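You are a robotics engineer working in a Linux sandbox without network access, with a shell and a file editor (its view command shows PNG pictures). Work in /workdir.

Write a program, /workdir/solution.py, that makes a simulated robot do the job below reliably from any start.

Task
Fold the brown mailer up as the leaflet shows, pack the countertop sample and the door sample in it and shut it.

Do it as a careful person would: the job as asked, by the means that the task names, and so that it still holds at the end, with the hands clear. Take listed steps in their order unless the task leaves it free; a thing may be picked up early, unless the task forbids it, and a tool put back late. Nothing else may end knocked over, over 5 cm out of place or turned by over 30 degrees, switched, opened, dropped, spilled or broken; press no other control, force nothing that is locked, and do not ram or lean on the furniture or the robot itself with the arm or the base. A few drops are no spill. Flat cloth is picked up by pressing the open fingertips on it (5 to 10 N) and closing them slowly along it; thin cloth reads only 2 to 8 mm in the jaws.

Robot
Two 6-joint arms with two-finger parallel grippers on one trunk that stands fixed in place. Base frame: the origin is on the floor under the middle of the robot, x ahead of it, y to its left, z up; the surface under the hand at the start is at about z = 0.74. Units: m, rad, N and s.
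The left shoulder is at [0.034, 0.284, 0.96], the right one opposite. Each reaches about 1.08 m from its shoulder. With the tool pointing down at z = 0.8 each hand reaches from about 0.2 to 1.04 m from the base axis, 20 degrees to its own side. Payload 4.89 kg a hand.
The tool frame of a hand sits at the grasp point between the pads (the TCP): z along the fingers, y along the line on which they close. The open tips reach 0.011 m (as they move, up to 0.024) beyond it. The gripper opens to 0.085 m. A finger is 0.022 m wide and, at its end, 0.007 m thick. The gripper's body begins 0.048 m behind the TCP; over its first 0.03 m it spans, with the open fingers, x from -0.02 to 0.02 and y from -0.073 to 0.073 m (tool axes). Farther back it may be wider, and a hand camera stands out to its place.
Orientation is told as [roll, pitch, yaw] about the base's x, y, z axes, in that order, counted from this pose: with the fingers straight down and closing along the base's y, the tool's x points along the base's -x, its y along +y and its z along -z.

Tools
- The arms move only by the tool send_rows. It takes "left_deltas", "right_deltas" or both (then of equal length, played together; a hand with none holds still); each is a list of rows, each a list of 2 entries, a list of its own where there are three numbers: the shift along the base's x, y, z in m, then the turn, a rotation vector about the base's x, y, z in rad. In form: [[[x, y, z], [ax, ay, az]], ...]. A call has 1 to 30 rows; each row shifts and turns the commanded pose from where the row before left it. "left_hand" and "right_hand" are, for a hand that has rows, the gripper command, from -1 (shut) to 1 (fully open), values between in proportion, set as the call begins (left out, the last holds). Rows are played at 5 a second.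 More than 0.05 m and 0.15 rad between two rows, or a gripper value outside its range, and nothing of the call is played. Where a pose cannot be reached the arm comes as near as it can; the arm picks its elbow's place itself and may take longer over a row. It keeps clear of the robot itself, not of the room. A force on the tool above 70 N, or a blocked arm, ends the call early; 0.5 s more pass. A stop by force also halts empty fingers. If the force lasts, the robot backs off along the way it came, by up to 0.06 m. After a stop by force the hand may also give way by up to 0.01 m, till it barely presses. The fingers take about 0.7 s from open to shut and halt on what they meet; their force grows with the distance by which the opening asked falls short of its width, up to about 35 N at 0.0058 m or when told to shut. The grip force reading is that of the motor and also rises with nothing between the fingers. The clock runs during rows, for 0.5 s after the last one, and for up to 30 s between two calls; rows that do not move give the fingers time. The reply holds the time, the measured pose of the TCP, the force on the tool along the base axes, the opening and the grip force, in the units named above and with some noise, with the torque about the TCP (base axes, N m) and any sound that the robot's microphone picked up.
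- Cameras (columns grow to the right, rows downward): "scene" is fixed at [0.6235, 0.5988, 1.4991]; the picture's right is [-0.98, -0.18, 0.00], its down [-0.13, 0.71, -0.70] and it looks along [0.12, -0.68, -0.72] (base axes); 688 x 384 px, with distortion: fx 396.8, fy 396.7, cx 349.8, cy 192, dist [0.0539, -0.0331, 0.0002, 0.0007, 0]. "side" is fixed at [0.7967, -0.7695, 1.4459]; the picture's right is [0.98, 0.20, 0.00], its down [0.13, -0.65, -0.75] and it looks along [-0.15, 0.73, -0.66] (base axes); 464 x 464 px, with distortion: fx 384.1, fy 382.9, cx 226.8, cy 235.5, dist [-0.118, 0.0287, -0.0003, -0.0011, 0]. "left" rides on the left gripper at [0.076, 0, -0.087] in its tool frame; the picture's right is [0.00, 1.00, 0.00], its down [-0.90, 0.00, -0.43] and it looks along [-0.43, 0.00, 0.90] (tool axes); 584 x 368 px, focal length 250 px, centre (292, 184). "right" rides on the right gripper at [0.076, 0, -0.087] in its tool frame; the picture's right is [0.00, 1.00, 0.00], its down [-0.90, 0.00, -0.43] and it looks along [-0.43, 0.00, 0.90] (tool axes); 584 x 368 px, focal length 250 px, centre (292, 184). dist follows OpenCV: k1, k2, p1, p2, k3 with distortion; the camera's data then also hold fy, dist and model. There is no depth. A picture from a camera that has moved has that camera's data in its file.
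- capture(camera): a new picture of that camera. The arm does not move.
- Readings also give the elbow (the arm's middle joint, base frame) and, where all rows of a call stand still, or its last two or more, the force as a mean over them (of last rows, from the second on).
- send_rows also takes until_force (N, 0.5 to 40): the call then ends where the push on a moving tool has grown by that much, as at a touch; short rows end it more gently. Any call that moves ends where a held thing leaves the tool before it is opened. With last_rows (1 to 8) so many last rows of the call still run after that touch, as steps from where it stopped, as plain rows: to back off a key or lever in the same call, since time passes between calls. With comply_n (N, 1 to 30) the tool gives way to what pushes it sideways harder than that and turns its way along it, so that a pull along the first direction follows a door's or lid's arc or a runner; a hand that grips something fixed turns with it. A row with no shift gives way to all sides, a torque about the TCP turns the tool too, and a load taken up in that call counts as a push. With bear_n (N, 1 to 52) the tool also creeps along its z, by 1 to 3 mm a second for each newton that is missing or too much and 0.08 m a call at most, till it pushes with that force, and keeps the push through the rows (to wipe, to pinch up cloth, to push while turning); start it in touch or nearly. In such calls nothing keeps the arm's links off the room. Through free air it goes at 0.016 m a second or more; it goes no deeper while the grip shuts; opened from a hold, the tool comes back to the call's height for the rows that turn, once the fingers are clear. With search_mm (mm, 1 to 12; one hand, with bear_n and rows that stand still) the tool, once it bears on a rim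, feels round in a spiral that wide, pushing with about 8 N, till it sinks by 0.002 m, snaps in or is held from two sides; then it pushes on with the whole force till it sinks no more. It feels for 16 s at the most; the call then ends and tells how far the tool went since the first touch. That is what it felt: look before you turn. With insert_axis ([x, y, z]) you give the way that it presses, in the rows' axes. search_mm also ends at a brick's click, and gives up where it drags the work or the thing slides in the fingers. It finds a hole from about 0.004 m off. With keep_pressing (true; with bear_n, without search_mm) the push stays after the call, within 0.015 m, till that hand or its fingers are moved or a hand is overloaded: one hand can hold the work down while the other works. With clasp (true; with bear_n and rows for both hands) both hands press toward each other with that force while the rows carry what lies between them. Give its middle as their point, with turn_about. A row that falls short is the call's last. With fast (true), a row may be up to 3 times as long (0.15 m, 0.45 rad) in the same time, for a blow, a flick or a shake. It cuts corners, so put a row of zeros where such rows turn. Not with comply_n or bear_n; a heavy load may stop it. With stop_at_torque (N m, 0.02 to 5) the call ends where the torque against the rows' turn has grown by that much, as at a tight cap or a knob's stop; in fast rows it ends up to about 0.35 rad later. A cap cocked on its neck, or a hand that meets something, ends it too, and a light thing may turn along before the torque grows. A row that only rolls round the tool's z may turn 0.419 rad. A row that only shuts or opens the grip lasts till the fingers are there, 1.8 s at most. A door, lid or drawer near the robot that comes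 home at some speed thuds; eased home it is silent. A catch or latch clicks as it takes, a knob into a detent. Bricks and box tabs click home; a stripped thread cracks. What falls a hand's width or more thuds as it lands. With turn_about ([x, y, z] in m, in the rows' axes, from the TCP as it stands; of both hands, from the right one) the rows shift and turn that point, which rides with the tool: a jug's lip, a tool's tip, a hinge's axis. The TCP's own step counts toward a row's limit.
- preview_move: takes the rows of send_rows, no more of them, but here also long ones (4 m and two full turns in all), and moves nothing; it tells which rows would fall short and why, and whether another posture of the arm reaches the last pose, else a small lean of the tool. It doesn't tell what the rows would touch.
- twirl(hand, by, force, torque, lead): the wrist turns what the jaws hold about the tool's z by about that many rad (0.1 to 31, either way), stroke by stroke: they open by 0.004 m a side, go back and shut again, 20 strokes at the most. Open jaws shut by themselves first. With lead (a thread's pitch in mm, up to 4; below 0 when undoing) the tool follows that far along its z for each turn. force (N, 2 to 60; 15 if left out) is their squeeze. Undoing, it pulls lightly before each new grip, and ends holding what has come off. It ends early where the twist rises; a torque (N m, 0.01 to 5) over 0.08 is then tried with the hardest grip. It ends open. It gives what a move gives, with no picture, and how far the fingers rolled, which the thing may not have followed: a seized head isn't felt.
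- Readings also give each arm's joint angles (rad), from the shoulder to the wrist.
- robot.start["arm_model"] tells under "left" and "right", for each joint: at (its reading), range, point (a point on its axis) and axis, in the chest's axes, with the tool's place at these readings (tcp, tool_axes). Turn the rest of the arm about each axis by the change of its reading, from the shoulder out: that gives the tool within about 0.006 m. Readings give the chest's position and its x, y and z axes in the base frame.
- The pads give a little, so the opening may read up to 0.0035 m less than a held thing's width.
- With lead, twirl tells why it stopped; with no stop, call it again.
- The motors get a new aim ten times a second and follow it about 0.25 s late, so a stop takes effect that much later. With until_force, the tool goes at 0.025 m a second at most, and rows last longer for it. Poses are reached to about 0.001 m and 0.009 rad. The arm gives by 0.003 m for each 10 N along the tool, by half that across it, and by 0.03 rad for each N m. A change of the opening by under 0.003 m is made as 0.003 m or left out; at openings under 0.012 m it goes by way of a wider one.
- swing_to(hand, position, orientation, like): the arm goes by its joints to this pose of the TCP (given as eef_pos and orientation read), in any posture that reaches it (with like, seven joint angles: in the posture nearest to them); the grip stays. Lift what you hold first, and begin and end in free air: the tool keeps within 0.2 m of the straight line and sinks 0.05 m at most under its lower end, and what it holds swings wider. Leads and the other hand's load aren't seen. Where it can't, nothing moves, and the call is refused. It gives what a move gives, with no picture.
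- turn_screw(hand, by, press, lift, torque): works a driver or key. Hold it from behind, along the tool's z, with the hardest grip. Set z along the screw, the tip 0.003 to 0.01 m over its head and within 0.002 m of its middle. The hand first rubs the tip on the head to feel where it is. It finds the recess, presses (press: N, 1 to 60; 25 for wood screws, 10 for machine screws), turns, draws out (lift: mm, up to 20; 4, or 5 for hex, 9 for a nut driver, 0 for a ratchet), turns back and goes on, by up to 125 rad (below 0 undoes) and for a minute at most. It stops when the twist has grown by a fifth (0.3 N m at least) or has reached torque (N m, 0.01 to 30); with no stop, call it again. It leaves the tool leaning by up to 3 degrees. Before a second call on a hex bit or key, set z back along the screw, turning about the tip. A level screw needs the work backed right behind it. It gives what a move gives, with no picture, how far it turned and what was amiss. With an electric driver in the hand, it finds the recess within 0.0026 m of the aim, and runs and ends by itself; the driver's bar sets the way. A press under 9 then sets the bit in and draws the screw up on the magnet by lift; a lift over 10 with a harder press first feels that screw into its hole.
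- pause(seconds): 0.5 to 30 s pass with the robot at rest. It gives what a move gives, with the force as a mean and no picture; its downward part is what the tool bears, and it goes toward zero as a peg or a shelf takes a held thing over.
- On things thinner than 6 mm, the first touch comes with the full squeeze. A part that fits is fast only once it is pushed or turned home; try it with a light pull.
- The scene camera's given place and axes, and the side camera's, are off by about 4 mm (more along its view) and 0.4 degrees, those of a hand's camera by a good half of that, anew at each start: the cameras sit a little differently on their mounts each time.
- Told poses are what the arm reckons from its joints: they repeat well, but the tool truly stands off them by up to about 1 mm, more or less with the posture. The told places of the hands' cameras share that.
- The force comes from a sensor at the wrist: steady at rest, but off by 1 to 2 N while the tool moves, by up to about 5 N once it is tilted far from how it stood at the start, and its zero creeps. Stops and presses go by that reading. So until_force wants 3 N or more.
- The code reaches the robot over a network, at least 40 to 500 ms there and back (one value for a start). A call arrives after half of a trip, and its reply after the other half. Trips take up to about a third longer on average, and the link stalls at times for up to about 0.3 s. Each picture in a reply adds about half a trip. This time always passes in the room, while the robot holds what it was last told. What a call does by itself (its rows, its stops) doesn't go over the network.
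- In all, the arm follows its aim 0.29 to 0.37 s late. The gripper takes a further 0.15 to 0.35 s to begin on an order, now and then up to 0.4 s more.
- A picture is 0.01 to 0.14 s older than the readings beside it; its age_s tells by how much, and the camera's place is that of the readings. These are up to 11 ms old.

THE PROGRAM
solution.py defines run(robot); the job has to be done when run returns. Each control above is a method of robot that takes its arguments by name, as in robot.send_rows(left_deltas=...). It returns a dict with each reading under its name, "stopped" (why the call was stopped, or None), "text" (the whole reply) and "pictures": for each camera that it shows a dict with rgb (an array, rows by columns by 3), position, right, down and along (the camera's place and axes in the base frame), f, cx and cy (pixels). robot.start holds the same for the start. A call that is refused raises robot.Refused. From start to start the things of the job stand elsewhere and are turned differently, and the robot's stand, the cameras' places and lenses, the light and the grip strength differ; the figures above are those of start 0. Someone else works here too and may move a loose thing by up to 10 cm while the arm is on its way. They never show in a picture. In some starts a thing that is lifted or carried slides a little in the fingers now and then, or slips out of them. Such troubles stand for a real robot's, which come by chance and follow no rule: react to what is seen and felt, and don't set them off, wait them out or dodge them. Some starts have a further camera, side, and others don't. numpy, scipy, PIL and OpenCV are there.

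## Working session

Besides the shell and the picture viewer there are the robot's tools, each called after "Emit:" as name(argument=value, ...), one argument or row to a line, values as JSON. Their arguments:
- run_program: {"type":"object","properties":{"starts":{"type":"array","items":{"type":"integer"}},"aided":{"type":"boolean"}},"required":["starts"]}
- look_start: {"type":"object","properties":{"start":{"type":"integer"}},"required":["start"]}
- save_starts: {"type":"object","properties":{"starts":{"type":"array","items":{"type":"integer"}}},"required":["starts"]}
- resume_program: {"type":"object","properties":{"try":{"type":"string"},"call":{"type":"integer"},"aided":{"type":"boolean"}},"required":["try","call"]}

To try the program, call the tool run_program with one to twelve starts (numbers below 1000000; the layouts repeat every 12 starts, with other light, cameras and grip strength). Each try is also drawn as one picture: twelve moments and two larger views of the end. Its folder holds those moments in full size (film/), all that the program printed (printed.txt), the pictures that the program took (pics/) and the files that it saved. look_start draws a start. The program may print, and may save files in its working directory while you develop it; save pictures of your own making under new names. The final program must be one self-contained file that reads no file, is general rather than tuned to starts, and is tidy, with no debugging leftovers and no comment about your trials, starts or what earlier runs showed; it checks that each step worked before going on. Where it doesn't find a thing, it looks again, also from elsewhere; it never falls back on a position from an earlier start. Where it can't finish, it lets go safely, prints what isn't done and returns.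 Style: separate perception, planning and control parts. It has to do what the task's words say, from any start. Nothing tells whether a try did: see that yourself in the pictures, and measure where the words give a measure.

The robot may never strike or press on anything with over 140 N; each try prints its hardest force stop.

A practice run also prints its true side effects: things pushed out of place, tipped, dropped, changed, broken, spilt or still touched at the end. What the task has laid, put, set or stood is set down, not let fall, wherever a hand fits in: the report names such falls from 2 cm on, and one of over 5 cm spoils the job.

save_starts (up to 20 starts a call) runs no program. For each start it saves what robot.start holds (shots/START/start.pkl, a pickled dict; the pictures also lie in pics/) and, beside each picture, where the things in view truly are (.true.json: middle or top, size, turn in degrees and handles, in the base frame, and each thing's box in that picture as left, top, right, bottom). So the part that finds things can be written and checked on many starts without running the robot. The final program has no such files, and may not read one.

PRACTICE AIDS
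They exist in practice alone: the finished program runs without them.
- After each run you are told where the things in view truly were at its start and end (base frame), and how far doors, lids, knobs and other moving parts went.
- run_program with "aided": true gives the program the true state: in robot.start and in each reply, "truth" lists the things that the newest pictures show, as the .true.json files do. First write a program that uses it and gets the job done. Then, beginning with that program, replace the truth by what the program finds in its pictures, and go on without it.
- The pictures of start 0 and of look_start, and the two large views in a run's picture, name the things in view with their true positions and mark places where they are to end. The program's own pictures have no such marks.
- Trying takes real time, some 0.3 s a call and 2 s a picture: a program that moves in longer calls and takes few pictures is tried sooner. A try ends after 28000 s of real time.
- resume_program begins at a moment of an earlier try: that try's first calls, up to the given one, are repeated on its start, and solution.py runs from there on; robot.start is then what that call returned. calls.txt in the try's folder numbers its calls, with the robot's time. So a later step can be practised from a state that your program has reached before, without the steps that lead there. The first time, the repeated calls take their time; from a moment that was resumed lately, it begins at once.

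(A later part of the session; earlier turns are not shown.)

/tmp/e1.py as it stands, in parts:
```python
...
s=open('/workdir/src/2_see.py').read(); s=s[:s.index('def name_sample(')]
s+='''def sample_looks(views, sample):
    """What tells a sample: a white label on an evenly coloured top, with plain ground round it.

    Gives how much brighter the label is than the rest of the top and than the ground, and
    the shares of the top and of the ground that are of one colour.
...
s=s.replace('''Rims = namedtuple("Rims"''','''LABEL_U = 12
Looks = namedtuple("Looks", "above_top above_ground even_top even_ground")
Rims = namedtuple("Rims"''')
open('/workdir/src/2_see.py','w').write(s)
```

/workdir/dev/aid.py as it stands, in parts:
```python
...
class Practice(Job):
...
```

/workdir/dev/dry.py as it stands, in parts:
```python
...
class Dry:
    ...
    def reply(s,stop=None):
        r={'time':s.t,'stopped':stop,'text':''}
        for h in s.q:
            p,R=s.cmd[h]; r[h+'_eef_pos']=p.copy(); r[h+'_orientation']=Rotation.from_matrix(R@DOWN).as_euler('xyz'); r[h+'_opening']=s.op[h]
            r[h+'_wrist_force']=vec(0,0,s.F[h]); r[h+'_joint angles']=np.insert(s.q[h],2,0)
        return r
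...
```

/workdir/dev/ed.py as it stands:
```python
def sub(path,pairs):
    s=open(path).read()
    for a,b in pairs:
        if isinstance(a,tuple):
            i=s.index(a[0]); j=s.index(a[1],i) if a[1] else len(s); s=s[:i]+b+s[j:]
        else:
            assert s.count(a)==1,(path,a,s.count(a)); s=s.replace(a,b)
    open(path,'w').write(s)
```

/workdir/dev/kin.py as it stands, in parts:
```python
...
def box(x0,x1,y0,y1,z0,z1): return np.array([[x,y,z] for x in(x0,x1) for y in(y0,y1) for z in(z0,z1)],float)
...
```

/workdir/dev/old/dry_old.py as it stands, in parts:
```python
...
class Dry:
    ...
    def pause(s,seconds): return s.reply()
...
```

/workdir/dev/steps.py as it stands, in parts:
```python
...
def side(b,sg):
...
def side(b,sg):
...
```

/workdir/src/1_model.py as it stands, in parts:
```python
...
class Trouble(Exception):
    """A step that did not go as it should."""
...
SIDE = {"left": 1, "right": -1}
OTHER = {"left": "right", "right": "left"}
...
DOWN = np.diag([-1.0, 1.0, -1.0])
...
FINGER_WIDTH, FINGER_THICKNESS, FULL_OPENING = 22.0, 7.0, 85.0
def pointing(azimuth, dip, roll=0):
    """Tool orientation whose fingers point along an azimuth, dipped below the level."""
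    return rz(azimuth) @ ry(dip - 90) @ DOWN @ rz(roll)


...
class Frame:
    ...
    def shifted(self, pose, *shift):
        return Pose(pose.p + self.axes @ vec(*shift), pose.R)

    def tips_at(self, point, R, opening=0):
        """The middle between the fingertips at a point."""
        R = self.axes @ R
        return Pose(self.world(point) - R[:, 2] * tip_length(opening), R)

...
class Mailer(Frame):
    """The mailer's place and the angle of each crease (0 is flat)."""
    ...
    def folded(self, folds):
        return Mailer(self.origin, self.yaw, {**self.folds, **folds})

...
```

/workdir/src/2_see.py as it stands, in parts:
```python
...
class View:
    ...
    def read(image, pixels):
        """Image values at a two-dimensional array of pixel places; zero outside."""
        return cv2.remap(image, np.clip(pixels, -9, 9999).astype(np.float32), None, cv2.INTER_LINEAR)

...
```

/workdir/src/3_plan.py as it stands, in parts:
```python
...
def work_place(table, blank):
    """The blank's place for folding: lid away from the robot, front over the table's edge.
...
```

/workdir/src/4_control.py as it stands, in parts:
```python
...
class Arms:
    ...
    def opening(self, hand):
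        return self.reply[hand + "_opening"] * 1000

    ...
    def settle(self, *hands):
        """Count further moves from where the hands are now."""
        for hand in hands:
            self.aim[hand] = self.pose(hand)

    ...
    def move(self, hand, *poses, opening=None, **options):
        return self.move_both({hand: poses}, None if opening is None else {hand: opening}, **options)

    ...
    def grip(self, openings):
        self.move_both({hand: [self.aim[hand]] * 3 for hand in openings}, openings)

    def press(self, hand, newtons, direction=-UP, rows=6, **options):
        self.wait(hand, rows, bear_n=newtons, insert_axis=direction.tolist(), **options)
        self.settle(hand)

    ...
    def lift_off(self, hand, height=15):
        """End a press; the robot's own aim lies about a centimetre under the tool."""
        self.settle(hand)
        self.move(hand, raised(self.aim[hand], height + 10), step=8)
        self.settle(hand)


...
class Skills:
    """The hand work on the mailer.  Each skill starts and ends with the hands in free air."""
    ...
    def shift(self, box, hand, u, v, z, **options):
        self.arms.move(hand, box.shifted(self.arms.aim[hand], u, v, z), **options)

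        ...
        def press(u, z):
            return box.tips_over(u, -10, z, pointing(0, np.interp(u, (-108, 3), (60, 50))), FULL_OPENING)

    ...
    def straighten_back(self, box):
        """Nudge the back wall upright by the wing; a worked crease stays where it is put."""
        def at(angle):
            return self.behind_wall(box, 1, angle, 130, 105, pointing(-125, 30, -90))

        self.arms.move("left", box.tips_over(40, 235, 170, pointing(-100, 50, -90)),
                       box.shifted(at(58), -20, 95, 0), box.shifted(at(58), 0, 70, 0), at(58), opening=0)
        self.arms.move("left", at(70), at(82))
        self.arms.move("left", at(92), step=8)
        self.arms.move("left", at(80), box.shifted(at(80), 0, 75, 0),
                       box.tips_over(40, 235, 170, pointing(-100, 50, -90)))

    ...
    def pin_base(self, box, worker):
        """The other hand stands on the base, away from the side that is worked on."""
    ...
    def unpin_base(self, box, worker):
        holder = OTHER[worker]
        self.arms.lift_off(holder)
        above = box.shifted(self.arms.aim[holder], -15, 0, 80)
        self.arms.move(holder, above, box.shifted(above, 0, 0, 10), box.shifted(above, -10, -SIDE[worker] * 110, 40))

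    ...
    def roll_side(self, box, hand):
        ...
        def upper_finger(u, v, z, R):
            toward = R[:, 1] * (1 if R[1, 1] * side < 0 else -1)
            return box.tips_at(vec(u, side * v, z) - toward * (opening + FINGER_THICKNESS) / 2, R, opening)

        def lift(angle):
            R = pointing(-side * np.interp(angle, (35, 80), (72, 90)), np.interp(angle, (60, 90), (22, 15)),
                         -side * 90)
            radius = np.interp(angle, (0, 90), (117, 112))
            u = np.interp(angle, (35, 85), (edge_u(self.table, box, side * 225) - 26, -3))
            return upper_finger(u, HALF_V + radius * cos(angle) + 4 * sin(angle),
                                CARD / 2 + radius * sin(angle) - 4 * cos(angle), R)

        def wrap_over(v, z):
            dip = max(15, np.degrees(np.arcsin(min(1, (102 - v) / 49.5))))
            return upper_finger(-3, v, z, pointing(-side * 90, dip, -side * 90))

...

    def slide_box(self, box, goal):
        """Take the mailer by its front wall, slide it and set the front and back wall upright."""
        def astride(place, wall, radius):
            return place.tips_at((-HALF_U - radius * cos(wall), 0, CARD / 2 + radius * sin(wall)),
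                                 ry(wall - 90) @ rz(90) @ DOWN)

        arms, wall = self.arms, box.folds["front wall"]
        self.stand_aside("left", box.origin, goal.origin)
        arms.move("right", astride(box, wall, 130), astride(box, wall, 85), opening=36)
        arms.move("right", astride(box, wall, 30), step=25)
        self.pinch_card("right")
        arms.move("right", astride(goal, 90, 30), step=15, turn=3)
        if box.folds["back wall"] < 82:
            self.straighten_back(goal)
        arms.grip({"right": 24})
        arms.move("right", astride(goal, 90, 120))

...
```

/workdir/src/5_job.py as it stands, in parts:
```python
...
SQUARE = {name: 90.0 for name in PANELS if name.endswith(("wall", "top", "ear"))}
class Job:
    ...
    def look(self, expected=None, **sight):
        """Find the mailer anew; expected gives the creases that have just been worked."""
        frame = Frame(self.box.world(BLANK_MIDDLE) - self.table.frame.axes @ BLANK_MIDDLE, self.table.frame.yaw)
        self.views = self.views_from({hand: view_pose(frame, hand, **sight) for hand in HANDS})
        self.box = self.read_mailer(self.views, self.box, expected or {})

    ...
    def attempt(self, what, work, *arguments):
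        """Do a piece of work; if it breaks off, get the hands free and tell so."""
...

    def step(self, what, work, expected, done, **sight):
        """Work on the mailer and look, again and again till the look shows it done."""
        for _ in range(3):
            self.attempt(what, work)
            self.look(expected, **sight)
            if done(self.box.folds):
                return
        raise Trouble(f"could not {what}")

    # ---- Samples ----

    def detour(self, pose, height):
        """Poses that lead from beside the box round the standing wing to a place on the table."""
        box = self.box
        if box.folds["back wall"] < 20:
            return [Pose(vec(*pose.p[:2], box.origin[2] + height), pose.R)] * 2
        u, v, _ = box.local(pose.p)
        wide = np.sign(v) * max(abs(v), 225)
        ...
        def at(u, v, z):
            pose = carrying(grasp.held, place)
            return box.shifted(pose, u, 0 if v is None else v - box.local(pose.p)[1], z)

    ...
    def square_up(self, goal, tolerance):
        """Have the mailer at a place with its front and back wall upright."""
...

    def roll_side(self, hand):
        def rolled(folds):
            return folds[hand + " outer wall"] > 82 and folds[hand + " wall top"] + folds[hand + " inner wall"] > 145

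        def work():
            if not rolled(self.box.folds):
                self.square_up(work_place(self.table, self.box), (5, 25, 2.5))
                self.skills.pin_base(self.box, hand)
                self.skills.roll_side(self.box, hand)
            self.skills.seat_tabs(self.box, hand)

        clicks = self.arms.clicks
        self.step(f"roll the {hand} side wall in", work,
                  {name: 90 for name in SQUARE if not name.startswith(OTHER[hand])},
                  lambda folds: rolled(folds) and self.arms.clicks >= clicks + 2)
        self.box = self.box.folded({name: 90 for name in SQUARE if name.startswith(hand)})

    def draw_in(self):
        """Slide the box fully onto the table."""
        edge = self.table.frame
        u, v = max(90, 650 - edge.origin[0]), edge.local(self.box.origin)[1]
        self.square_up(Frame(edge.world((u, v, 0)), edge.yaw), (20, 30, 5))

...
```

```bash
cd /workdir; cat > /tmp/e.py <<'E'
exec(open('/workdir/dev/ed.py').read())
sub('/workdir/src/4_control.py',[
(('        def wrap_over(v, z):','    def slide_box'),'''        def wrap_over(v, z, least_dip=15):
            dip = max(least_dip, np.degrees(np.arcsin(np.clip((102 - v) / 49.5, 0, 1))))
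            return upper_finger(-3, v, z, pointing(-side * 90, dip, -side * 90))

        if box.folds[hand + " inner wall"] < 30:
            arms.move(hand, box.shifted(lift(-10), 0, side * 36, 120), opening=opening)
            arms.move(hand, box.shifted(lift(-10), 0, side * 36, 0))
            arms.move(hand, lift(-10), step=20)
            arms.move(hand, *[lift(angle) for angle in np.linspace(0, 88, 9)])
            upright = [wrap_over(93, 111), wrap_over(85, 108)]
        else:
            # A wall that was rolled before and has sprung open is caught from the side.
            arms.move(hand, wrap_over(150, 150, 22), opening=opening)
            arms.move(hand, wrap_over(150, 88, 22), wrap_over(100, 90, 22), step=15)
            upright = [wrap_over(84, 96)]
        arms.move(hand, *upright, *[wrap_over(*p) for p in ((77, 102), (70, 96), (65, 89), (61, 81))], turn=5)
        self.unpin_base(box, hand)
        arms.move(hand, *[wrap_over(*p) for p in ((58, 70), (56, 60), (54, 50), (53, 36))], step=8, turn=5)

    def squeeze_side(self, box, hand):
        """Close the fingers on the rolled wall while they go down, so its tabs dip into their slots."""
        def astride(v, z, width):
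            return box.tips_at((0, SIDE[hand] * v, z), DOWN, width)

        arms = self.arms
        arms.move(hand, astride(79, 24, 46), step=10)
        for v, z, width in ((82, 22, 36), (88, 20, 24), (92, 18, 16), (94, 7, 0)):
            arms.move(hand, astride(v, z, width), opening=width, step=2)
        gripped = 6 < arms.opening(hand) < 14
        if gripped:
            arms.press(hand, 30, rows=10)
        # Opened wide, the fingers cannot lift the mailer by a wall that springs open.
        arms.grip({hand: FULL_OPENING})
        arms.settle(hand)
        self.shift(box, hand, 0, 0, 100)
        arms.settle(hand)
        if not gripped:
            raise Trouble("the side wall was not between the fingers")

    def seat_tabs(self, box, hand):
        """Press on the wall's top till its tabs are fully home."""
        def over(z):
            return box.tips_at((5, SIDE[hand] * 92, z), DOWN)

        arms = self.arms
        arms.move(hand, over(110), opening=0)
        arms.move(hand, over(76), step=12)
        if not arms.move(hand, over(58), step=3, until_force=8):
            raise Trouble("the side wall has sprung open")
        arms.press(hand, 25, rows=10)
        arms.lift_off(hand, 25)

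'''),
('self.arms.move("left", at(92), step=8)','self.arms.move("left", at(94), step=8)'),
])
sub('/workdir/src/5_job.py',[
(('    def step(self','    # ---- Samples'),'''    def step(self, what, work, expected, done, if_broken_off=None, **sight):
        """Work on the mailer and look, again and again till the look shows it done."""
        for _ in range(3):
            finished = self.attempt(what, work)
            self.look(expected if finished else if_broken_off or expected, **sight)
            if done(self.box.folds):
                return
        raise Trouble(f"could not {what}")

'''),
(('    def roll_side(self, hand):','    def draw_in'),'''    def roll_side(self, hand):
        """Wrap a side wall over its ears; it is fast once both its tabs have clicked."""
        skills, clicks = self.skills, self.arms.clicks
        outer, top, inner = (f"{hand} {name}" for name in ("outer wall", "wall top", "inner wall"))

        def work():
            self.square_up(work_place(self.table, self.box), (5, 25, 2.5))
            skills.pin_base(self.box, hand)
            skills.roll_side(self.box, hand)
            skills.squeeze_side(self.box, hand)
            skills.seat_tabs(self.box, hand)

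        def done(folds):
            return folds[outer] > 82 and folds[top] + folds[inner] > 145 and self.arms.clicks >= clicks + 2

        self.step(f"roll the {hand} side wall in", work,
                  {name: 90 for name in SQUARE if not name.startswith(OTHER[hand])}, done,
                  if_broken_off={outer: 51, top: 42, inner: 64})
        self.box = self.box.folded({name: 90 for name in SQUARE if name.startswith(hand)})

'''),
])
E
python3 /tmp/e.py; cat > dev/x1.py <<'E'
def run(robot):
    J=Practice(robot); J.robot.pause(seconds=0.5)
    J.box=Mailer((547.7,-27.1,J.box.origin[2]),0,{**J.box.folds,'front wall':85,'back wall':85,'left outer wall':91,'left wall top':89,'left inner wall':93})
    J.look({'left outer wall':51,'left wall top':42,'left inner wall':64})
    J.roll_side('left'); J.roll_side('right')
E
./mk from=041_start59:5 extra=dev/x1.py; cat dev/dry.py | head -80
```

```text
resume at call 184
"""Dry run of the real program on a recorded survey: python3 dev/dry.py 036_start3 [-v]"""
import sys,os,glob,time; sys.path.insert(0,'/workdir/dev')
import kin; from load import *
exec(''.join(open(f).read() for f in sorted(glob.glob('/workdir/src/*.py'))))
np.set_printoptions(precision=1,suppress=True,linewidth=200)
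REN={'front wall':'Fw','back wall':'Bw','tuck flap':'tuckflap','lid':'lid','base':'base'}
for h,S in(('left','L'),('right','R')): REN.update({h+' back ear':S+'Be',h+' front ear':S+'Fe',h+' wing':S+'lidwg',h+' outer wall':S+'ow',h+' wall top':S+'wt',h+' inner wall':S+'iw'})
class Dry:
    class Refused(Exception): pass
    def __init__(s,T,edge):
        s.q={h:kin.ARM[h].q0.copy() for h in kin.ARM}; s.op={h:0.085 for h in s.q}; s.t=0; s.edge=edge; s.n=0; s.F={h:0 for h in s.q}; s.shut={h:0 for h in s.q}
        s.cmd={h:kin.ARM[h].fk(s.q[h])[:2] for h in s.q}; s.start={**kin.ST,**s.reply()}; s.T=T; s.seg=[]; s.pics=[]
    def reply(s,stop=None):
        r={'time':s.t,'stopped':stop,'text':''}
        for h in s.q:
            p,R=s.cmd[h]; r[h+'_eef_pos']=p.copy(); r[h+'_orientation']=Rotation.from_matrix(R@DOWN).as_euler('xyz'); r[h+'_opening']=s.op[h]
            r[h+'_wrist_force']=vec(0,0,s.F[h]); r[h+'_joint angles']=np.insert(s.q[h],2,0)
        return r
    def where(s):
        f=sys._getframe(2)
        while f:
            if isinstance(f.f_locals.get('self'),(Skills,Job)) and f.f_code.co_name not in('shift','views_from','view','pinch_card','overbend'): return f.f_code.co_name
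            f=f.f_back
    def send_rows(s,**a):
        w=s.where(); n=max(len(a.get(h+'_deltas',[])) for h in s.q); s.n+=1
        if not s.seg or s.seg[-1]['name']!=w: s.seg.append(dict(name=w,arms=(9,''),own=9,tab=9,body=9,err=0,dq=0,el=0,near={},t=0,box=s.job.box,rows=[]))
        g=s.seg[-1]
        for h in s.q:
            if h+'_hand' in a:
                s.op[h]=(a[h+'_hand']+1)*0.0425
                if s.op[h]<1e-4 and (not np.any(a[h+'_deltas']) or w=='roll_side'): s.op[h]={'grip_sample':0.05,'roll_side':0.009}.get(w,0.003)
            if h+'_deltas' in a: s.F[h]=a.get('bear_n',0)
        for i in range(n):
            for h in s.q:
                if h+'_deltas' in a:
                    d,t=a[h+'_deltas'][i]; assert np.linalg.norm(d)<=0.0501 and np.linalg.norm(t)<=0.1501
                    p,R=s.cmd[h]; s.cmd[h]=(p+d,Rotation.from_rotvec(t).as_matrix()@R)
                    q,e=kin.ARM[h].ik(*s.cmd[h],s.q[h]); g['dq']=max(g['dq'],np.abs(q-s.q[h]).max()); s.q[h]=q; g['el']=max(g['el'],abs(np.degrees(q[2]))); g['err']=max(g['err'],e)
            if i%2 and i<n-1: continue
            c,o,S,G=kin.clearance(s.q,s.op); g['arms']=min(g['arms'],c); g['own']=min(g['own'],o[0])
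            for h in s.q:
                k=S[h][0][S[h][0][:,0]+S[h][0][:,3]>s.edge]; t=S[h][0][[m in('fore','w1','w2','w3') for m in S[h][1]]]; gg=G[h][(kin.gpoints(s.op[h])[:,2]<-0.015)&(G[h][:,0]>s.edge)]
                b1,b2=(np.hypot(np.maximum(t[:,0]-0.115,0),np.maximum(np.abs(t[:,1])-0.15,0))-t[:,3]).min(),(np.hypot(np.maximum(t[:,0]-0.12,0),np.maximum(t[:,2]-0.824,0))-0.102).min(); g['body']=min(g['body'],b1,b2)
                if min(b1,b2)<0.008 and '-b' in sys.argv: print('    body',w,s.n,i,h,'trunk %.0f plate %.0f'%(b1*1e3,b2*1e3),s.job.box.local(s.cmd[h][0]*1e3),kin.ARM[h].fk(s.q[h])[2][3:5].ravel()*1e3)
                g['tab']=min([g['tab']]+list(gg[:,2]-0.74)+list(k[:,2]-k[:,3]-0.74))
                if h+'_deltas' in a: g['rows'].append((h,np.vstack([np.c_[G[h][::3],np.zeros(len(G[h][::3]))],S[h][0]])*1000,s.n))
            if '%s:%d'%(w,s.n) in sys.argv and i==n-1:
                b=s.job.box; im=kin.views(kin.scene(s.q,s.op,{REN[k]:v for k,v in b.folds.items()},b.origin/1000,b.axes,s.edge)); s.pics.append(im)
        g['t']+=n*0.2+0.8; s.t+=n*0.2+0.8; return s.reply()
    def report(s,after):
        for g in s.seg:
            near={}; box=after if g['name']=='look' else g['box']; pl=box.placements(); pa=after.placements()
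            for (name,panel),side in zip(PANELS.items(),MAILER_PLATES.sides):
                if name=='base' or (g['name']!='look' and np.abs(pl[name][0]-pa[name][0]).max()>0.3): continue
                for h,P,n in g['rows']:
                    f=(P[:,:3]-pl[name][1])@pl[name][0]; d=(np.hypot(np.maximum((f[:,:2]@side[0].T-side[1]).max(1),0),np.maximum(np.abs(f[:,2]-1.4)-1.4,0))-P[:,3]).min(); k=h[0]+':'+REN[name]
                    if d<6 and d<near.get(k,(99,))[0]: near[k]=(d,n)
            obst=[(n.split()[0],Frame(vec(*t['centre'])*1000,t['yaw']),vec(*t['size'])*500) for n,t in s.T.items() if 'size' in t and 'centre' in t and not n.startswith('brown') and 'sample' not in n]
            obst+=[(n[:4],Frame(f.origin+UP*9.5,f.yaw),SAMPLE/2) for n,f in s.job.samples.items()] if g['name'] not in('grip_sample','lift_sample','park','pick','push_aside') else []
            for name,f,half in obst:
                for h,P,n in g['rows']:
                    d=(np.linalg.norm(np.maximum(np.abs(f.local(P[:,:3]))-half,0),axis=1)-P[:,3]).min(); k=h[0]+':'+name
                    if d<25 and d<near.get(k,(99,))[0]: near[k]=(d,n)
            bad=g['arms'][0]<0.02 or g['own']<0.015 or g['body']<0.005 or g['tab']<0.008 or g['err']>0.002 or g['dq']>0.45 or g['el']>150
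            if '-v' in sys.argv or bad or any(k[2:] not in REN.values() for k in near) or (near and g['name'] in('look','pick','park','put_in')):
                print('%-16s %3.0fs arms %4.0f %-11s own %4.0f body %4.0f table %4.0f ik %.3f dq %.2f el %.0f  %s'%(g['name'],g['t'],g['arms'][0]*1e3,g['arms'][1],g['own']*1e3,g['body']*1e3,min(g['tab']*1e3,999),g['err'],g['dq'],g['el'],' '.join('%s=%.0f#%d'%(k,*v) for k,v in near.items())))
        s.seg=[]
def gripped_offset(*a): return 0
def top_patterns(*a): return [0]
class DryJob(Job):
    def view(self,hand): return None
    def read_mailer(self,views,guess,expected,*a): guess=guess.folded(expected); self.robot.report(guess); return guess
    def check_hold(self,grasp): return grasp
    def look_inside(self,name): self.look()
    def follow_samples(self,views): return self.samples
    def put_in(self,name):
        two=bool(self.packed); super().put_in(name); self.packed.add(name); self.samples[name]=Frame(self.box.world((2,-23 if two else 23,CARD)),self.box.yaw)
    def pick(self,name): self.want=name; return super().pick(name)
    def survey(self):
        vs=[View(r['pic'],self.mounts[r.get('hand') or r['tag'].split()[1]],Pose(*r['pose'])) for r in R[:8]]
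```

Emit:
resume_program(
  try="041_start59",
  call=238,
  aided=true,
)

```text
start 59: the program crashed; ended at 600 s after 113 calls; force stops 0; side effects: none; picture: runs/046_start59/film.png
truly, at the start (base frame, m): brown mailer middle [0.634, 0.04, 0.741], turned -104.0 degrees; countertop sample middle [0.724, -0.299, 0.749], turned -53.0 degrees; brown mailer inside top [0.637, 0.04, 0.743], turned -104.0 degrees; door sample middle [0.805, -0.187, 0.749], turned 177.0 degrees; filter bowl middle [0.69, -0.6, 0.846], turned -90.0 degrees; brown mailer left inner wall middle [0.683, 0.237, 0.741], turned to 0.0 degrees (shut 90.0, open 0.0); teal insert cup middle [0.682, 0.41, 0.773], turned -84.0 degrees; white insert cup middle [0.595, 0.41, 0.773], turned -92.0 degrees; brown mailer left wall top middle [0.674, 0.202, 0.741], turned to 0.0 degrees (shut 90.0, open 0.0); brown mailer left outer wall middle [0.666, 0.168, 0.741], turned to 0.0 degrees (shut 90.0, open 0.0); brown mailer left front ear middle [0.574, 0.182, 0.741], turned to -0.0 degrees (shut 90.0, open 0.0); teal insert cup middle [0.769, 0.41, 0.773], turned -96.0 degrees; brown mailer left back ear middle [0.753, 0.137, 0.741], turned to 0.0 degrees (shut 90.0, open 0.0); walnut rest bar middle [0.725, 0.49, 0.757], turned 0.0 degrees; new seal middle [0.765, -0.725, 0.766], turned 180.0 degrees; white insert cup middle [0.856, 0.41, 0.773], turned -88.0 degrees
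truly, at the end (base frame, m): brown mailer middle [0.547, -0.022, 0.741], turned -90.0 degrees; countertop sample middle [0.722, -0.299, 0.749], turned 0.0 degrees; brown mailer inside top [0.551, -0.022, 0.743], turned -90.0 degrees; door sample middle [0.861, -0.279, 0.749], turned 179.0 degrees; brown mailer left inner wall middle [0.548, 0.09, 0.817], turned to 68.1 degrees (shut 90.0, open 0.0); brown mailer right lid wing middle [0.624, -0.133, 0.866], turned to 0.0 degrees (shut 90.0, open 0.0); brown mailer left lid wing middle [0.625, 0.089, 0.866], turned to -1.4 degrees (shut 90.0, open 0.0); brown mailer tuck flap middle [0.634, -0.022, 0.954], turned to 0.9 degrees (shut 90.0, open 0.0); brown mailer left wall top middle [0.548, 0.117, 0.796], turned to 27.1 degrees (shut 90.0, open 0.0); brown mailer left front ear middle [0.51, 0.074, 0.775], turned to 88.1 degrees (shut 90.0, open 0.0); brown mailer right front ear middle [0.51, -0.119, 0.775], turned to 84.6 degrees (shut 90.0, open 0.0); brown mailer lid middle [0.624, -0.022, 0.866], turned to -0.7 degrees (shut 90.0, open 0.0); brown mailer left outer wall middle [0.548, 0.096, 0.767], turned to 52.2 degrees (shut 90.0, open 0.0); brown mailer right back ear middle [0.585, -0.119, 0.776], turned to 85.2 degrees (shut 90.0, open 0.0); brown mailer left back ear middle [0.585, 0.075, 0.776], turned to 86.2 degrees (shut 90.0, open 0.0); brown mailer front wall middle [0.483, -0.022, 0.774], turned to 84.4 degrees (shut 90.0, open 0.0)
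truly, parts that move: brown mailer left inner wall turns from 90 (shut) to 0 (open) degrees: 0 at the start, 0 to 119.5 on the way, 68.1 at the end; brown mailer left wall top turns from 90 (shut) to 0 (open) degrees: 0 at the start, 0 to 69.6 on the way, 27.1 at the end; brown mailer left outer wall turns from 90 (shut) to 0 (open) degrees: 0 at the start, 0 to 91.4 on the way, 52.2 at the end; brown mailer left front ear turns from 90 (shut) to 0 (open) degrees: -0 at the start, -0 to 120.1 on the way, 88.1 at the end; brown mailer left back ear turns from 90 (shut) to 0 (open) degrees: 0 at the start, 0 to 136.3 on the way, 86.2 at the end; brown mailer left lid wing turns from 90 (shut) to 0 (open) degrees: 1.3 at the start, -3.6 to 1.3 on the way, -1.4 at the end; brown mailer right lid wing turns from 90 (shut) to 0 (open) degrees: 0 at the start, 0 to 0 on the way, 0 at the end; brown mailer lid turns from 90 (shut) to 0 (open) degrees: 0.2 at the start, -2.1 to 0.2 on the way, -0.7 at the end
roll the left side wall in: the side wall was not between the fingers
roll the left side wall in: the side wall was not between the fingers
roll the left side wall in: the side wall was not between the fingers
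Traceback (most recent call last):
  File "solution.py", line 2180, in run
    J.roll_side('left'); J.roll_side('right')
    ~~~~~~~~~~~^^^^^^^^
  File "solution.py", line 1988, in roll_side
    self.step(f"roll the {hand} side wall in", work,
    ~~~~~~~~~^^^^^^^^^^^^^^^^^^^^^^^^^^^^^^^^^^^^^^^
  File "solution.py", line 1786, in step
    raise Trouble(f"could not {what}")
<run_path>.Trouble: could not roll the left side wall in
```

```bash
cd /workdir; cut -c1-170 runs/046_start59/log.txt
```

```text
185 416s None: l [13 94 118] F[0 0 0] o0 r [-64 -120 255] F[1 0 2] o85 | Fw=85 Bw=83 LBe=86 LFe=90 Low=51 Lwt=42 Liw=64 RBe=86
186 417s look: l [-65 124 255] F[-2 -2 1] o85 r [-65 -124 254] F[0 0 1] o85 | RFe=86
   LOOK 1.1s [548.  -29.3] 0.1 Fw=85 Bw=85 LBe=85 LFe=88 Low=50 Lwt=43 Liw=63 RBe=85 RFe=83
   err [ 1.  -0.3] 0.1 
189 420s pin_base: l [-15 205 133] F[-1 -2 2] o0 r [-24 -70 164] F[-1 0 0] o34 |
190 422s pin_base: r [-4 -33 65] F[0 0 1] o34 |
191 423s pin_base: r [1 -34 29] F[-1 0 1] o34 |
192 425s pin_base: r [1 -33 27] F[-7 -4 36] o36 |
193 427s pin_base: r [1 -34 27] F[-4 -2 35] o36 |
194 428s pin_base: r [1 -34 27] F[0 -2 36] o36 |
195 430s roll_side: l [-3 180 134] F[-3 -3 3] o46 |
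196 432s roll_side: l [-3 130 74] F[-3 -3 3] o46 | Low=65
197 435s roll_side: l [-4 96 84] F[-2 -1 1] o46 | LBe=89 Low=85
198 436s unpin_base: r [-2 -34 36] F[0 0 -1] o34 | LBe=86 Low=61 brown@[547 -52 743 -90 1] STOP stopped in row 4 (right hand): the held thing left the tool;
199 438s unpin_base: r [1 -33 52] F[0 0 0] o34 |
200 440s unpin_base: r [-24 -144 172] F[0 0 0] o34 | brown@[547 -55 742 -90 1]
201 443s roll_side: l [0 78 76] F[-5 -7 46] o50 | Bw=92 LBe=134 Lwg=-3 Low=83 Lwt=33 Liw=81 brown@[550 -43 741 -89 0]
202 445s squeeze_side: l [2 80 52] F[-1 4 16] o52 | LBe=129 Low=87 Lwt=10 Liw=103 brown@[552 -34 741 -90 0]
203 446s squeeze_side: l [1 82 50] F[1 0 10] o47 | LBe=125 Lwt=13 brown@[551 -36 741 -90 0]
204 448s squeeze_side: l [1 86 50] F[-1 -5 12] o46 | LBe=121 brown@[551 -33 741 -90 0]
205 449s squeeze_side: l [2 90 50] F[-3 -5 15] o46 | LBe=118 Low=84 brown@[552 -30 741 -90 0]
206 451s squeeze_side: l [2 90 49] F[-8 -5 40] o48 | Lwt=24 Liw=93
207 454s squeeze_side: l [3 90 58] F[-4 -1 17] o83 | Fw=92 Bw=85 LBe=92 LFe=120 Low=90 Lwt=31 Liw=88
208 456s squeeze_side: l [1 94 131] F[-1 -1 -1] o85 | Fw=85 LBe=86 LFe=90 Low=51 Lwt=27 Liw=64
!! roll the left side wall in: the side wall was not between the fingers
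209 457s attempt: r [-24 -143 172] F[0 -1 0] o44 |
210 459s attempt: l [0 94 156] F[0 0 -1] o85 |
211 460s attempt: r [-28 -144 197] F[-1 0 0] o44 |
212 462s attempt: l [1 94 216] F[-1 0 -1] o85 |
213 463s attempt: r [-40 -144 256] F[0 -1 0] o44 |
214 464s attempt: l [0 94 216] F[-1 0 -1] o85 |
215 465s attempt: r [-40 -143 256] F[0 0 0] o44 |
216 466s look: l [-65 125 255] F[-2 -2 1] o85 r [-65 -123 255] F[1 0 1] o85 |
   LOOK 0.7s [552.8 -29.8] -0.6 Fw=85 Bw=85 LBe=85 LFe=88 Low=52 Lwt=32 Liw=60 RBe=85 RFe=83
   err [0.8 0.2] -0.6 Lwt=32(27) Liw=60(64)
219 469s stand_aside: l [5 262 290] F[-1 0 0] o85 |
220 473s slide_box: r [-71 0 110] F[0 0 1] o36 |
221 474s slide_box: r [-66 0 55] F[0 0 0] o36 |
222 476s pinch_card: r [-66 0 55] F[0 0 0] o3 | Bw=83
223 477s slide_box: r [-69 1 55] F[0 0 0] o3 | Fw=90 Bw=80 brown@[545 -29 742 -90 0]
224 479s slide_box: r [-69 1 55] F[0 0 0] o24 | Fw=85
225 480s slide_box: r [-69 1 145] F[0 0 0] o24 | Lwg=-1
226 484s look: l [-66 123 254] F[-2 -2 1] o85 r [-66 -124 255] F[1 0 2] o85 |
   LOOK 0.3s [545.9 -28.8] -0.2 Fw=85 Bw=81 LBe=86 LFe=88 Low=51 Lwt=31 Liw=60 RBe=85 RFe=83
   err [0.9 0.2] -0.2 Lwt=31(27) Liw=60(64)
229 487s pin_base: l [-15 206 133] F[-2 -3 1] o0 r [-24 -70 165] F[0 0 0] o34 |
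230 489s pin_base: r [-4 -33 65] F[0 0 1] o34 |
231 490s pin_base: r [1 -33 28] F[0 0 1] o34 |
232 492s pin_base: r [2 -32 27] F[-7 -4 36] o36 |
233 493s pin_base: r [2 -33 27] F[-1 -1 34] o36 |
234 495s roll_side: l [-4 180 134] F[-3 -4 3] o46 |
235 497s roll_side: l [-3 130 74] F[-3 -3 3] o46 | Low=65
236 500s roll_side: l [-3 95 84] F[0 0 1] o46 | LBe=89 Low=86
237 501s unpin_base: r [-1 -34 36] F[0 0 0] o34 | LBe=86 Low=74 Liw=67 brown@[545 -42 741 -90 0] STOP stopped in row 4 (right hand): the held thing left the tool;
238 503s unpin_base: r [2 -33 52] F[-1 0 -1] o34 |
239 505s unpin_base: r [-23 -143 172] F[0 0 0] o34 | Low=67 Lwt=29 Liw=69 brown@[545 -48 741 -90 0]
240 508s roll_side: l [-1 79 73] F[-3 -5 41] o50 | Bw=92 lid=-2 LBe=136 LFe=98 Low=91 Lwt=21 Liw=90 brown@[547 -33 741 -89 0]
241 510s squeeze_side: l [1 71 70] F[-11 -15 52] o58 | LBe=132 LFe=104 Lwt=10 Liw=102 brown@[549 -30 741 -89 0]
242 511s squeeze_side: l [1 72 70] F[-12 -19 55] o56 | Lwt=7 Liw=105
243 512s squeeze_side: l [3 78 70] F[-5 -19 53] o56 | LBe=128 LFe=100 Liw=108 brown@[551 -24 741 -89 0]
244 514s squeeze_side: l [4 84 67] F[-3 -18 51] o58 | LBe=125 LFe=96 brown@[552 -17 741 -89 0]
245 516s squeeze_side: l [2 95 39] F[-1 5 18] o59 | LBe=119 LFe=90 Lwg=-4 Lwt=17 Liw=102 brown@[549 -13 741 -90 0]
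246 521s squeeze_side: l [4 94 49] F[-1 2 18] o82 | LBe=109 Low=86 Lwt=24 brown@[550 -15 741 -90 0]
247 522s squeeze_side: l [0 94 131] F[-1 -1 0] o85 | Bw=84 LBe=86 Lwg=-1 Low=52 Lwt=26 Liw=65 brown@[549 -21 741 -90 0]
!! roll the left side wall in: the side wall was not between the fingers
248 524s attempt: r [-24 -143 172] F[0 0 1] o44 |
249 526s attempt: l [0 94 156] F[0 0 -1] o85 |
250 527s attempt: r [-28 -144 196] F[-1 -1 -1] o44 |
251 528s attempt: l [0 94 215] F[-1 0 -1] o85 |
252 530s attempt: r [-39 -143 255] F[0 0 0] o44 |
253 531s attempt: l [0 94 215] F[-1 0 -1] o85 |
254 532s attempt: r [-39 -143 255] F[0 0 0] o44 |
255 533s look: l [-66 123 255] F[-2 -2 2] o85 r [-64 -124 255] F[1 0 2] o85 |
   LOOK 0.5s [550.1 -21.2] 0.0 Fw=84 Bw=84 LBe=86 LFe=87 Low=52 Lwt=31 Liw=60 RBe=85 RFe=83
   err [ 1.1 -0.2] 0.0 Lwt=31(26) Liw=60(65)
258 536s stand_aside: l [11 261 290] F[0 0 0] o85 |
259 540s slide_box: r [-73 0 110] F[0 0 0] o36 |
260 541s slide_box: r [-68 -1 55] F[-1 0 0] o36 |
261 543s pinch_card: r [-67 0 56] F[-1 0 0] o3 |
262 544s slide_box: r [-67 -7 56] F[0 0 0] o3 | Fw=90 Bw=80 brown@[544 -27 742 -90 0]
263 546s slide_box: r [-67 -7 56] F[0 0 0] o24 | Fw=85
264 547s slide_box: r [-67 -7 146] F[0 0 0] o24 |
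265 551s look: l [-65 124 255] F[-2 -2 1] o85 r [-66 -124 255] F[0 0 1] o85 |
   LOOK 0.4s [545.2 -26.9] -0.1 Fw=85 Bw=81 LBe=86 LFe=87 Low=52 Lwt=31 Liw=60 RBe=85 RFe=83
   err [1.2 0.1] -0.1 Lwt=31(26) Liw=60(65)
268 554s pin_base: l [-15 206 133] F[-2 -3 2] o0 r [-24 -70 165] F[0 -1 0] o34 |
269 555s pin_base: r [-4 -33 64] F[0 0 1] o34 |
270 557s pin_base: r [0 -33 29] F[0 0 0] o34 |
271 559s pin_base: r [0 -32 27] F[-8 -2 36] o36 |
272 560s pin_base: r [0 -32 27] F[-3 -1 35] o35 |
273 562s pin_base: r [0 -32 27] F[1 -2 34] o35 |
274 563s roll_side: l [-3 181 134] F[-3 -4 3] o46 |
275 566s roll_side: l [-3 130 74] F[-3 -4 3] o46 | Low=64
276 568s roll_side: l [-3 95 84] F[-2 -1 2] o46 | LBe=89 Low=86
277 570s unpin_base: r [-3 -33 36] F[0 0 0] o34 | LBe=86 Low=75 brown@[544 -37 741 -90 0] STOP stopped in row 4 (right hand): the held thing left the tool;
278 571s unpin_base: r [0 -33 51] F[0 -1 0] o34 | brown@[544 -39 741 -90 0]
279 573s unpin_base: r [-25 -142 172] F[0 -1 0] o34 | Low=67 Liw=70 brown@[544 -46 741 -90 0]
280 576s roll_side: l [-1 78 73] F[-4 -6 40] o49 | Bw=92 LBe=136 LFe=104 Low=91 Lwt=21 Liw=90 brown@[546 -32 741 -89 0]
281 578s squeeze_side: l [1 71 70] F[-11 -14 54] o57 | LBe=132 Lwt=12 Liw=100 brown@[548 -28 741 -89 0]
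282 579s squeeze_side: l [1 72 70] F[-11 -19 54] o56 | LBe=130 LFe=102 Lwt=9 Liw=104
283 581s squeeze_side: l [3 80 69] F[-4 -17 52] o56 | LBe=127 Lwt=6 Liw=108 brown@[550 -20 741 -89 0]
284 582s squeeze_side: l [4 84 67] F[-2 -17 51] o58 | LBe=124 LFe=98 Liw=110 brown@[551 -16 741 -89 0]
285 585s squeeze_side: l [0 94 33] F[-2 2 4] o42 | Bw=87 LBe=90 LFe=90 Lwt=60 Liw=120 brown@[547 -18 741 -90 0]
286 588s squeeze_side: l [0 94 33] F[-1 0 0] o85 | Bw=84 LBe=86 Low=68 Lwt=29 Liw=72 brown@[547 -16 741 -90 0]
287 589s squeeze_side: l [0 94 131] F[-1 0 0] o85 | Low=52 Liw=68 brown@[547 -22 741 -90 0]
!! roll the left side wall in: the side wall was not between the fingers
288 591s attempt: r [-25 -143 172] F[-1 0 0] o44 |
289 592s attempt: l [0 94 156] F[-1 -1 0] o85 |
290 593s attempt: r [-29 -143 196] F[0 0 0] o44 |
291 595s attempt: l [0 94 216] F[-1 0 -1] o85 |
292 596s attempt: r [-40 -143 255] F[-1 -1 0] o44 |
293 597s attempt: l [0 94 216] F[-1 0 -1] o85 |
294 598s attempt: r [-40 -143 255] F[-1 -1 0] o44 |
295 600s look: l [-66 123 256] F[-2 -2 2] o85 r [-64 -124 255] F[1 0 2] o85 |
   LOOK 0.5s [548.1 -21.7] -0.1 Fw=84 Bw=84 LBe=87 LFe=87 Low=53 Lwt=31 Liw=61 RBe=84 RFe=83
   err [1.1 0.3] -0.1 Lwt=31(27) Liw=61(68)
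```

```bash
cd /workdir; sed -n 80,120p dev/dry.py; cat > /tmp/e.py <<'E'
exec(open('/workdir/dev/ed.py').read())
sub('/workdir/src/4_control.py',[
(('        if box.folds[hand + " inner wall"] < 30:','    def squeeze_side'),'''        arc = [wrap_over(*place) for place in ((93, 111), (85, 108), (77, 102), (70, 96), (65, 89), (61, 81),
                                               (58, 70), (56, 60), (54, 50), (53, 36))]
        # The base stays pinned till the upper finger bears on the wall.
        if box.folds[hand + " inner wall"] < 30:
            arms.move(hand, box.shifted(lift(-10), 0, side * 36, 120), opening=opening)
            arms.move(hand, box.shifted(lift(-10), 0, side * 36, 0))
            arms.move(hand, lift(-10), step=20)
            arms.move(hand, *[lift(angle) for angle in np.linspace(0, 88, 9)])
            pinned, free = arc[:6], arc[6:]
        else:
            # A wall that was rolled before and has sprung open is caught from the side.
            arms.move(hand, wrap_over(150, 150, 22), opening=opening)
            arms.move(hand, wrap_over(150, 88, 22), wrap_over(100, 90, 22), step=15)
            pinned, free = [wrap_over(84, 96)] + arc[2:9], arc[9:]
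        arms.move(hand, *pinned, turn=5)
        self.unpin_base(box, hand)
        arms.move(hand, *free, step=8, turn=5)

'''),])
E
python3 /tmp/e.py; sed -i "s/w=='roll_side'): s.op\[h\]={'grip_sample':0.05,'roll_side':0.009}/w=='squeeze_side'): s.op[h]={'grip_sample':0.05,'squeeze_side':0.009}/" dev/dry.py; grep -n "until_force\|squeeze_side" dev/dry.py
```

```text
        vs=[View(r['pic'],self.mounts[r.get('hand') or r['tag'].split()[1]],Pose(*r['pose'])) for r in R[:8]]
        b,f=spot_blank(vs[:2],740); self.box,f=calibrate(vs,self.mounts,b); edge=find_table_edge(vs[2:6],self.box); self.samples=samples_on_table(vs,edge,self.box)
        self.table=map_table(vs,edge,self.box,self.samples.values(),{h:0 for h in HANDS}); self.skills=Skills(self.arms,self.table)
        print('edge',edge.origin,edge.yaw,'span',free_span(self.table,self.box),'goal',work_place(self.table,self.box).origin,{n:(f.origin[:2],round(f.yaw)) for n,f in self.samples.items()})
        im=np.dstack([self.table.free*120+np.minimum(self.table.room,130)]*3).astype(np.uint8)[::-1,::-1]; cv2.imwrite('/workdir/v/map_%s.png'%sys.argv[1],im)
    def park(self,name,avoid): super().park(name,avoid); print('   parked',name,self.samples[name].origin,round(self.samples[name].yaw))
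if __name__=='__main__':
    R=load(sys.argv[1]); T={}; [T.update(r['truth']) for r in R[:9]]; s=int(sys.argv[1].split('start')[1])%12
    if os.path.exists('/workdir/dev/dry_extra.py'): exec(open('/workdir/dev/dry_extra.py').read())
    d=Dry(T,0.57 if s in(1,5,6) else 0.52); J=d.job=DryJob(d); t0=time.time()
    sb=Skills.slide_blank
    def slide(self,st): print('   stroke to',st.end.origin,round(st.end.yaw)); sb(self,st)
    Skills.slide_blank=slide; pa=Skills.push_aside; st=Skills.seat_tabs
    def push_aside(self,box,sm): pa(self,box,sm); sm.origin[:]=box.world((4,56,CARD))
    def seat_tabs(self,*a): st(self,*a); self.arms.clicks+=2
    Skills.push_aside=push_aside; Skills.seat_tabs=seat_tabs
    J.run(); d.report(J.box); print('calls',d.n,'robot time %.0f'%d.t,'cpu %.0f'%(time.time()-t0))
    if d.pics: cv2.imwrite('/workdir/v/dry.png',np.vstack(d.pics)[:,:,::-1])
31:                if s.op[h]<1e-4 and (not np.any(a[h+'_deltas']) or w=='squeeze_side'): s.op[h]={'grip_sample':0.05,'squeeze_side':0.009}.get(w,0.003)
```

```bash
cd /workdir; python3 - <<'E'
exec(open('/workdir/dev/ed.py').read())
sub('/workdir/dev/dry.py',[("s.t+=n*0.2+0.8; return s.reply()","s.t+=n*0.2+0.8; return s.reply('force' if w=='seat_tabs' and 'until_force' in a else None)"),
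("    J.run();","    if '-s' in sys.argv:\n        rs=Skills.roll_side\n        def roll_side(self,box,hand): rs(self,box.folded({hand+' inner wall':64}),hand)\n        Skills.roll_side=roll_side\n    J.run();")])
E
for s in 3 1; do python3 dev/dry.py 036_start$s -v | grep -E "roll_side|squeeze|seat|unpin" | cut -c1-170; python3 dev/dry.py 036_start$s -v -s | grep -E "roll_side|unpin" | tail -8| cut -c1-170; done
```

```text
unpin_base         4s arms  130 grip-grip   own   98 body  153 table   48 ik 0.000 dq 0.09 el 116  
unpin_base         4s arms  128 grip-grip   own   99 body  165 table   48 ik 0.000 dq 0.09 el 120  
roll_side         10s arms   28 grip-grip   own   99 body   45 table   42 ik 0.000 dq 0.20 el 146  l:LBe=6#129 l:LFe=3#129
unpin_base         4s arms   30 grip-grip   own   99 body  165 table   48 ik 0.000 dq 0.09 el 120  
roll_side          2s arms  135 grip-grip   own  100 body  191 table   65 ik 0.000 dq 0.07 el 118  l:LBe=5#132 l:LFe=3#132
squeeze_side      13s arms  108 grip-grip   own  100 body  176 table   47 ik 0.000 dq 0.08 el 108  l:LBe=0#135 l:LFe=0#135
seat_tabs          9s arms  118 grip-grip   own  100 body  177 table   98 ik 0.000 dq 0.03 el 105  l:LBe=2#143
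roll_side         10s arms   28 grip-grip   own   98 body   46 table   42 ik 0.000 dq 0.18 el 145  r:RFe=3#155
unpin_base         4s arms   30 grip-grip   own   98 body  153 table   48 ik 0.000 dq 0.09 el 116  l:Liw=5#156
roll_side          2s arms  136 grip-grip   own  100 body  182 table   65 ik 0.000 dq 0.07 el 121  r:RBe=4#158 r:RFe=3#158
squeeze_side      13s arms  108 grip-grip   own  100 body  182 table   47 ik 0.000 dq 0.08 el 112  r:lid=5#159 r:tuckflap=5#166 r:RBe=0#161 r:RFe=0#161 r:Rlidwg=5#159
seat_tabs          9s arms  118 grip-grip   own  100 body  182 table   98 ik 0.000 dq 0.03 el 109  r:lid=0#169 r:tuckflap=0#168 r:RBe=4#169 r:Rlidwg=2#169
unpin_base         4s arms  130 grip-grip   own   98 body  153 table   48 ik 0.000 dq 0.09 el 116  
unpin_base         4s arms  128 grip-grip   own   99 body  165 table   48 ik 0.000 dq 0.09 el 120  
roll_side          8s arms    7 grip-grip   own   99 body  178 table   32 ik 0.000 dq 0.12 el 126  l:LBe=6#127 l:LFe=3#127
unpin_base         4s arms    7 grip-grip   own   99 body  165 table   48 ik 0.000 dq 0.09 el 120  
roll_side          1s arms  135 grip-grip   own  100 body  191 table   65 ik 0.000 dq 0.05 el 111  l:LBe=5#130 l:LFe=3#130
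roll_side          8s arms    7 grip-grip   own   98 body  166 table   32 ik 0.000 dq 0.14 el 126  r:RBe=5#151 r:RFe=3#151
unpin_base         4s arms    7 grip-grip   own   98 body  153 table   48 ik 0.000 dq 0.09 el 116  l:Liw=5#152
roll_side          1s arms  136 grip-grip   own  100 body  182 table   65 ik 0.000 dq 0.05 el 115  r:RBe=4#154 r:RFe=3#154
unpin_base         4s arms  130 grip-grip   own  101 body  202 table   48 ik 0.000 dq 0.10 el 121  
unpin_base         4s arms  128 grip-grip   own   96 body  136 table   48 ik 0.000 dq 0.10 el 95  
roll_side         10s arms   28 grip-grip   own   96 body   96 table   42 ik 0.000 dq 0.14 el 130  l:LBe=6#150 l:LFe=3#150
unpin_base         4s arms   30 grip-grip   own   96 body  136 table   48 ik 0.000 dq 0.10 el 95  
roll_side          2s arms  135 grip-grip   own   98 body  153 table   65 ik 0.000 dq 0.07 el 118  l:LBe=5#153 l:LFe=3#153
squeeze_side      13s arms  108 grip-grip   own   98 body  153 table   47 ik 0.000 dq 0.08 el 114  l:LBe=0#156 l:LFe=0#156
seat_tabs          9s arms  118 grip-grip   own   98 body  153 table   98 ik 0.000 dq 0.03 el 111  l:LBe=2#164
roll_side         10s arms   28 grip-grip   own  101 body  133 table   42 ik 0.000 dq 0.25 el 135  r:RFe=3#176
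unpin_base         4s arms   30 grip-grip   own  101 body  202 table   48 ik 0.000 dq 0.10 el 121  l:Liw=5#177
roll_side          2s arms  136 grip-grip   own  104 body  180 table   65 ik 0.000 dq 0.06 el 100  r:RBe=4#179 r:RFe=3#179
squeeze_side      13s arms  108 grip-grip   own  104 body  163 table   47 ik 0.000 dq 0.07 el 85  r:lid=5#180 r:tuckflap=5#187 r:RBe=0#182 r:RFe=0#182 r:Rlidwg=5#180
seat_tabs          9s arms  118 grip-grip   own  104 body  164 table   98 ik 0.000 dq 0.02 el 82  r:lid=0#190 r:tuckflap=0#189 r:RBe=4#190 r:Rlidwg=2#190
unpin_base         4s arms  130 grip-grip   own  101 body  202 table   48 ik 0.000 dq 0.10 el 121  
unpin_base         4s arms  128 grip-grip   own   96 body  136 table   48 ik 0.000 dq 0.10 el 95  
roll_side          8s arms    7 grip-grip   own   96 body  162 table   32 ik 0.000 dq 0.15 el 118  l:LBe=6#148 l:LFe=3#148
unpin_base         4s arms    7 grip-grip   own   96 body  136 table   48 ik 0.000 dq 0.10 el 95  
roll_side          1s arms  135 grip-grip   own   98 body  153 table   65 ik 0.000 dq 0.05 el 115  l:LBe=5#151 l:LFe=3#151
roll_side          8s arms    7 grip-grip   own  101 body  185 table   32 ik 0.000 dq 0.12 el 115  r:RBe=5#172 r:RFe=3#172
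unpin_base         4s arms    7 grip-grip   own  101 body  185 table   48 ik 0.000 dq 0.10 el 121  l:Liw=5#173
roll_side          1s arms  136 grip-grip   own  104 body  180 table   65 ik 0.000 dq 0.05 el 89  r:RBe=4#175 r:RFe=3#175
```

```bash
cd /workdir; ./mk from=041_start59:5 extra=dev/x1.py
```

```text
resume at call 184
```

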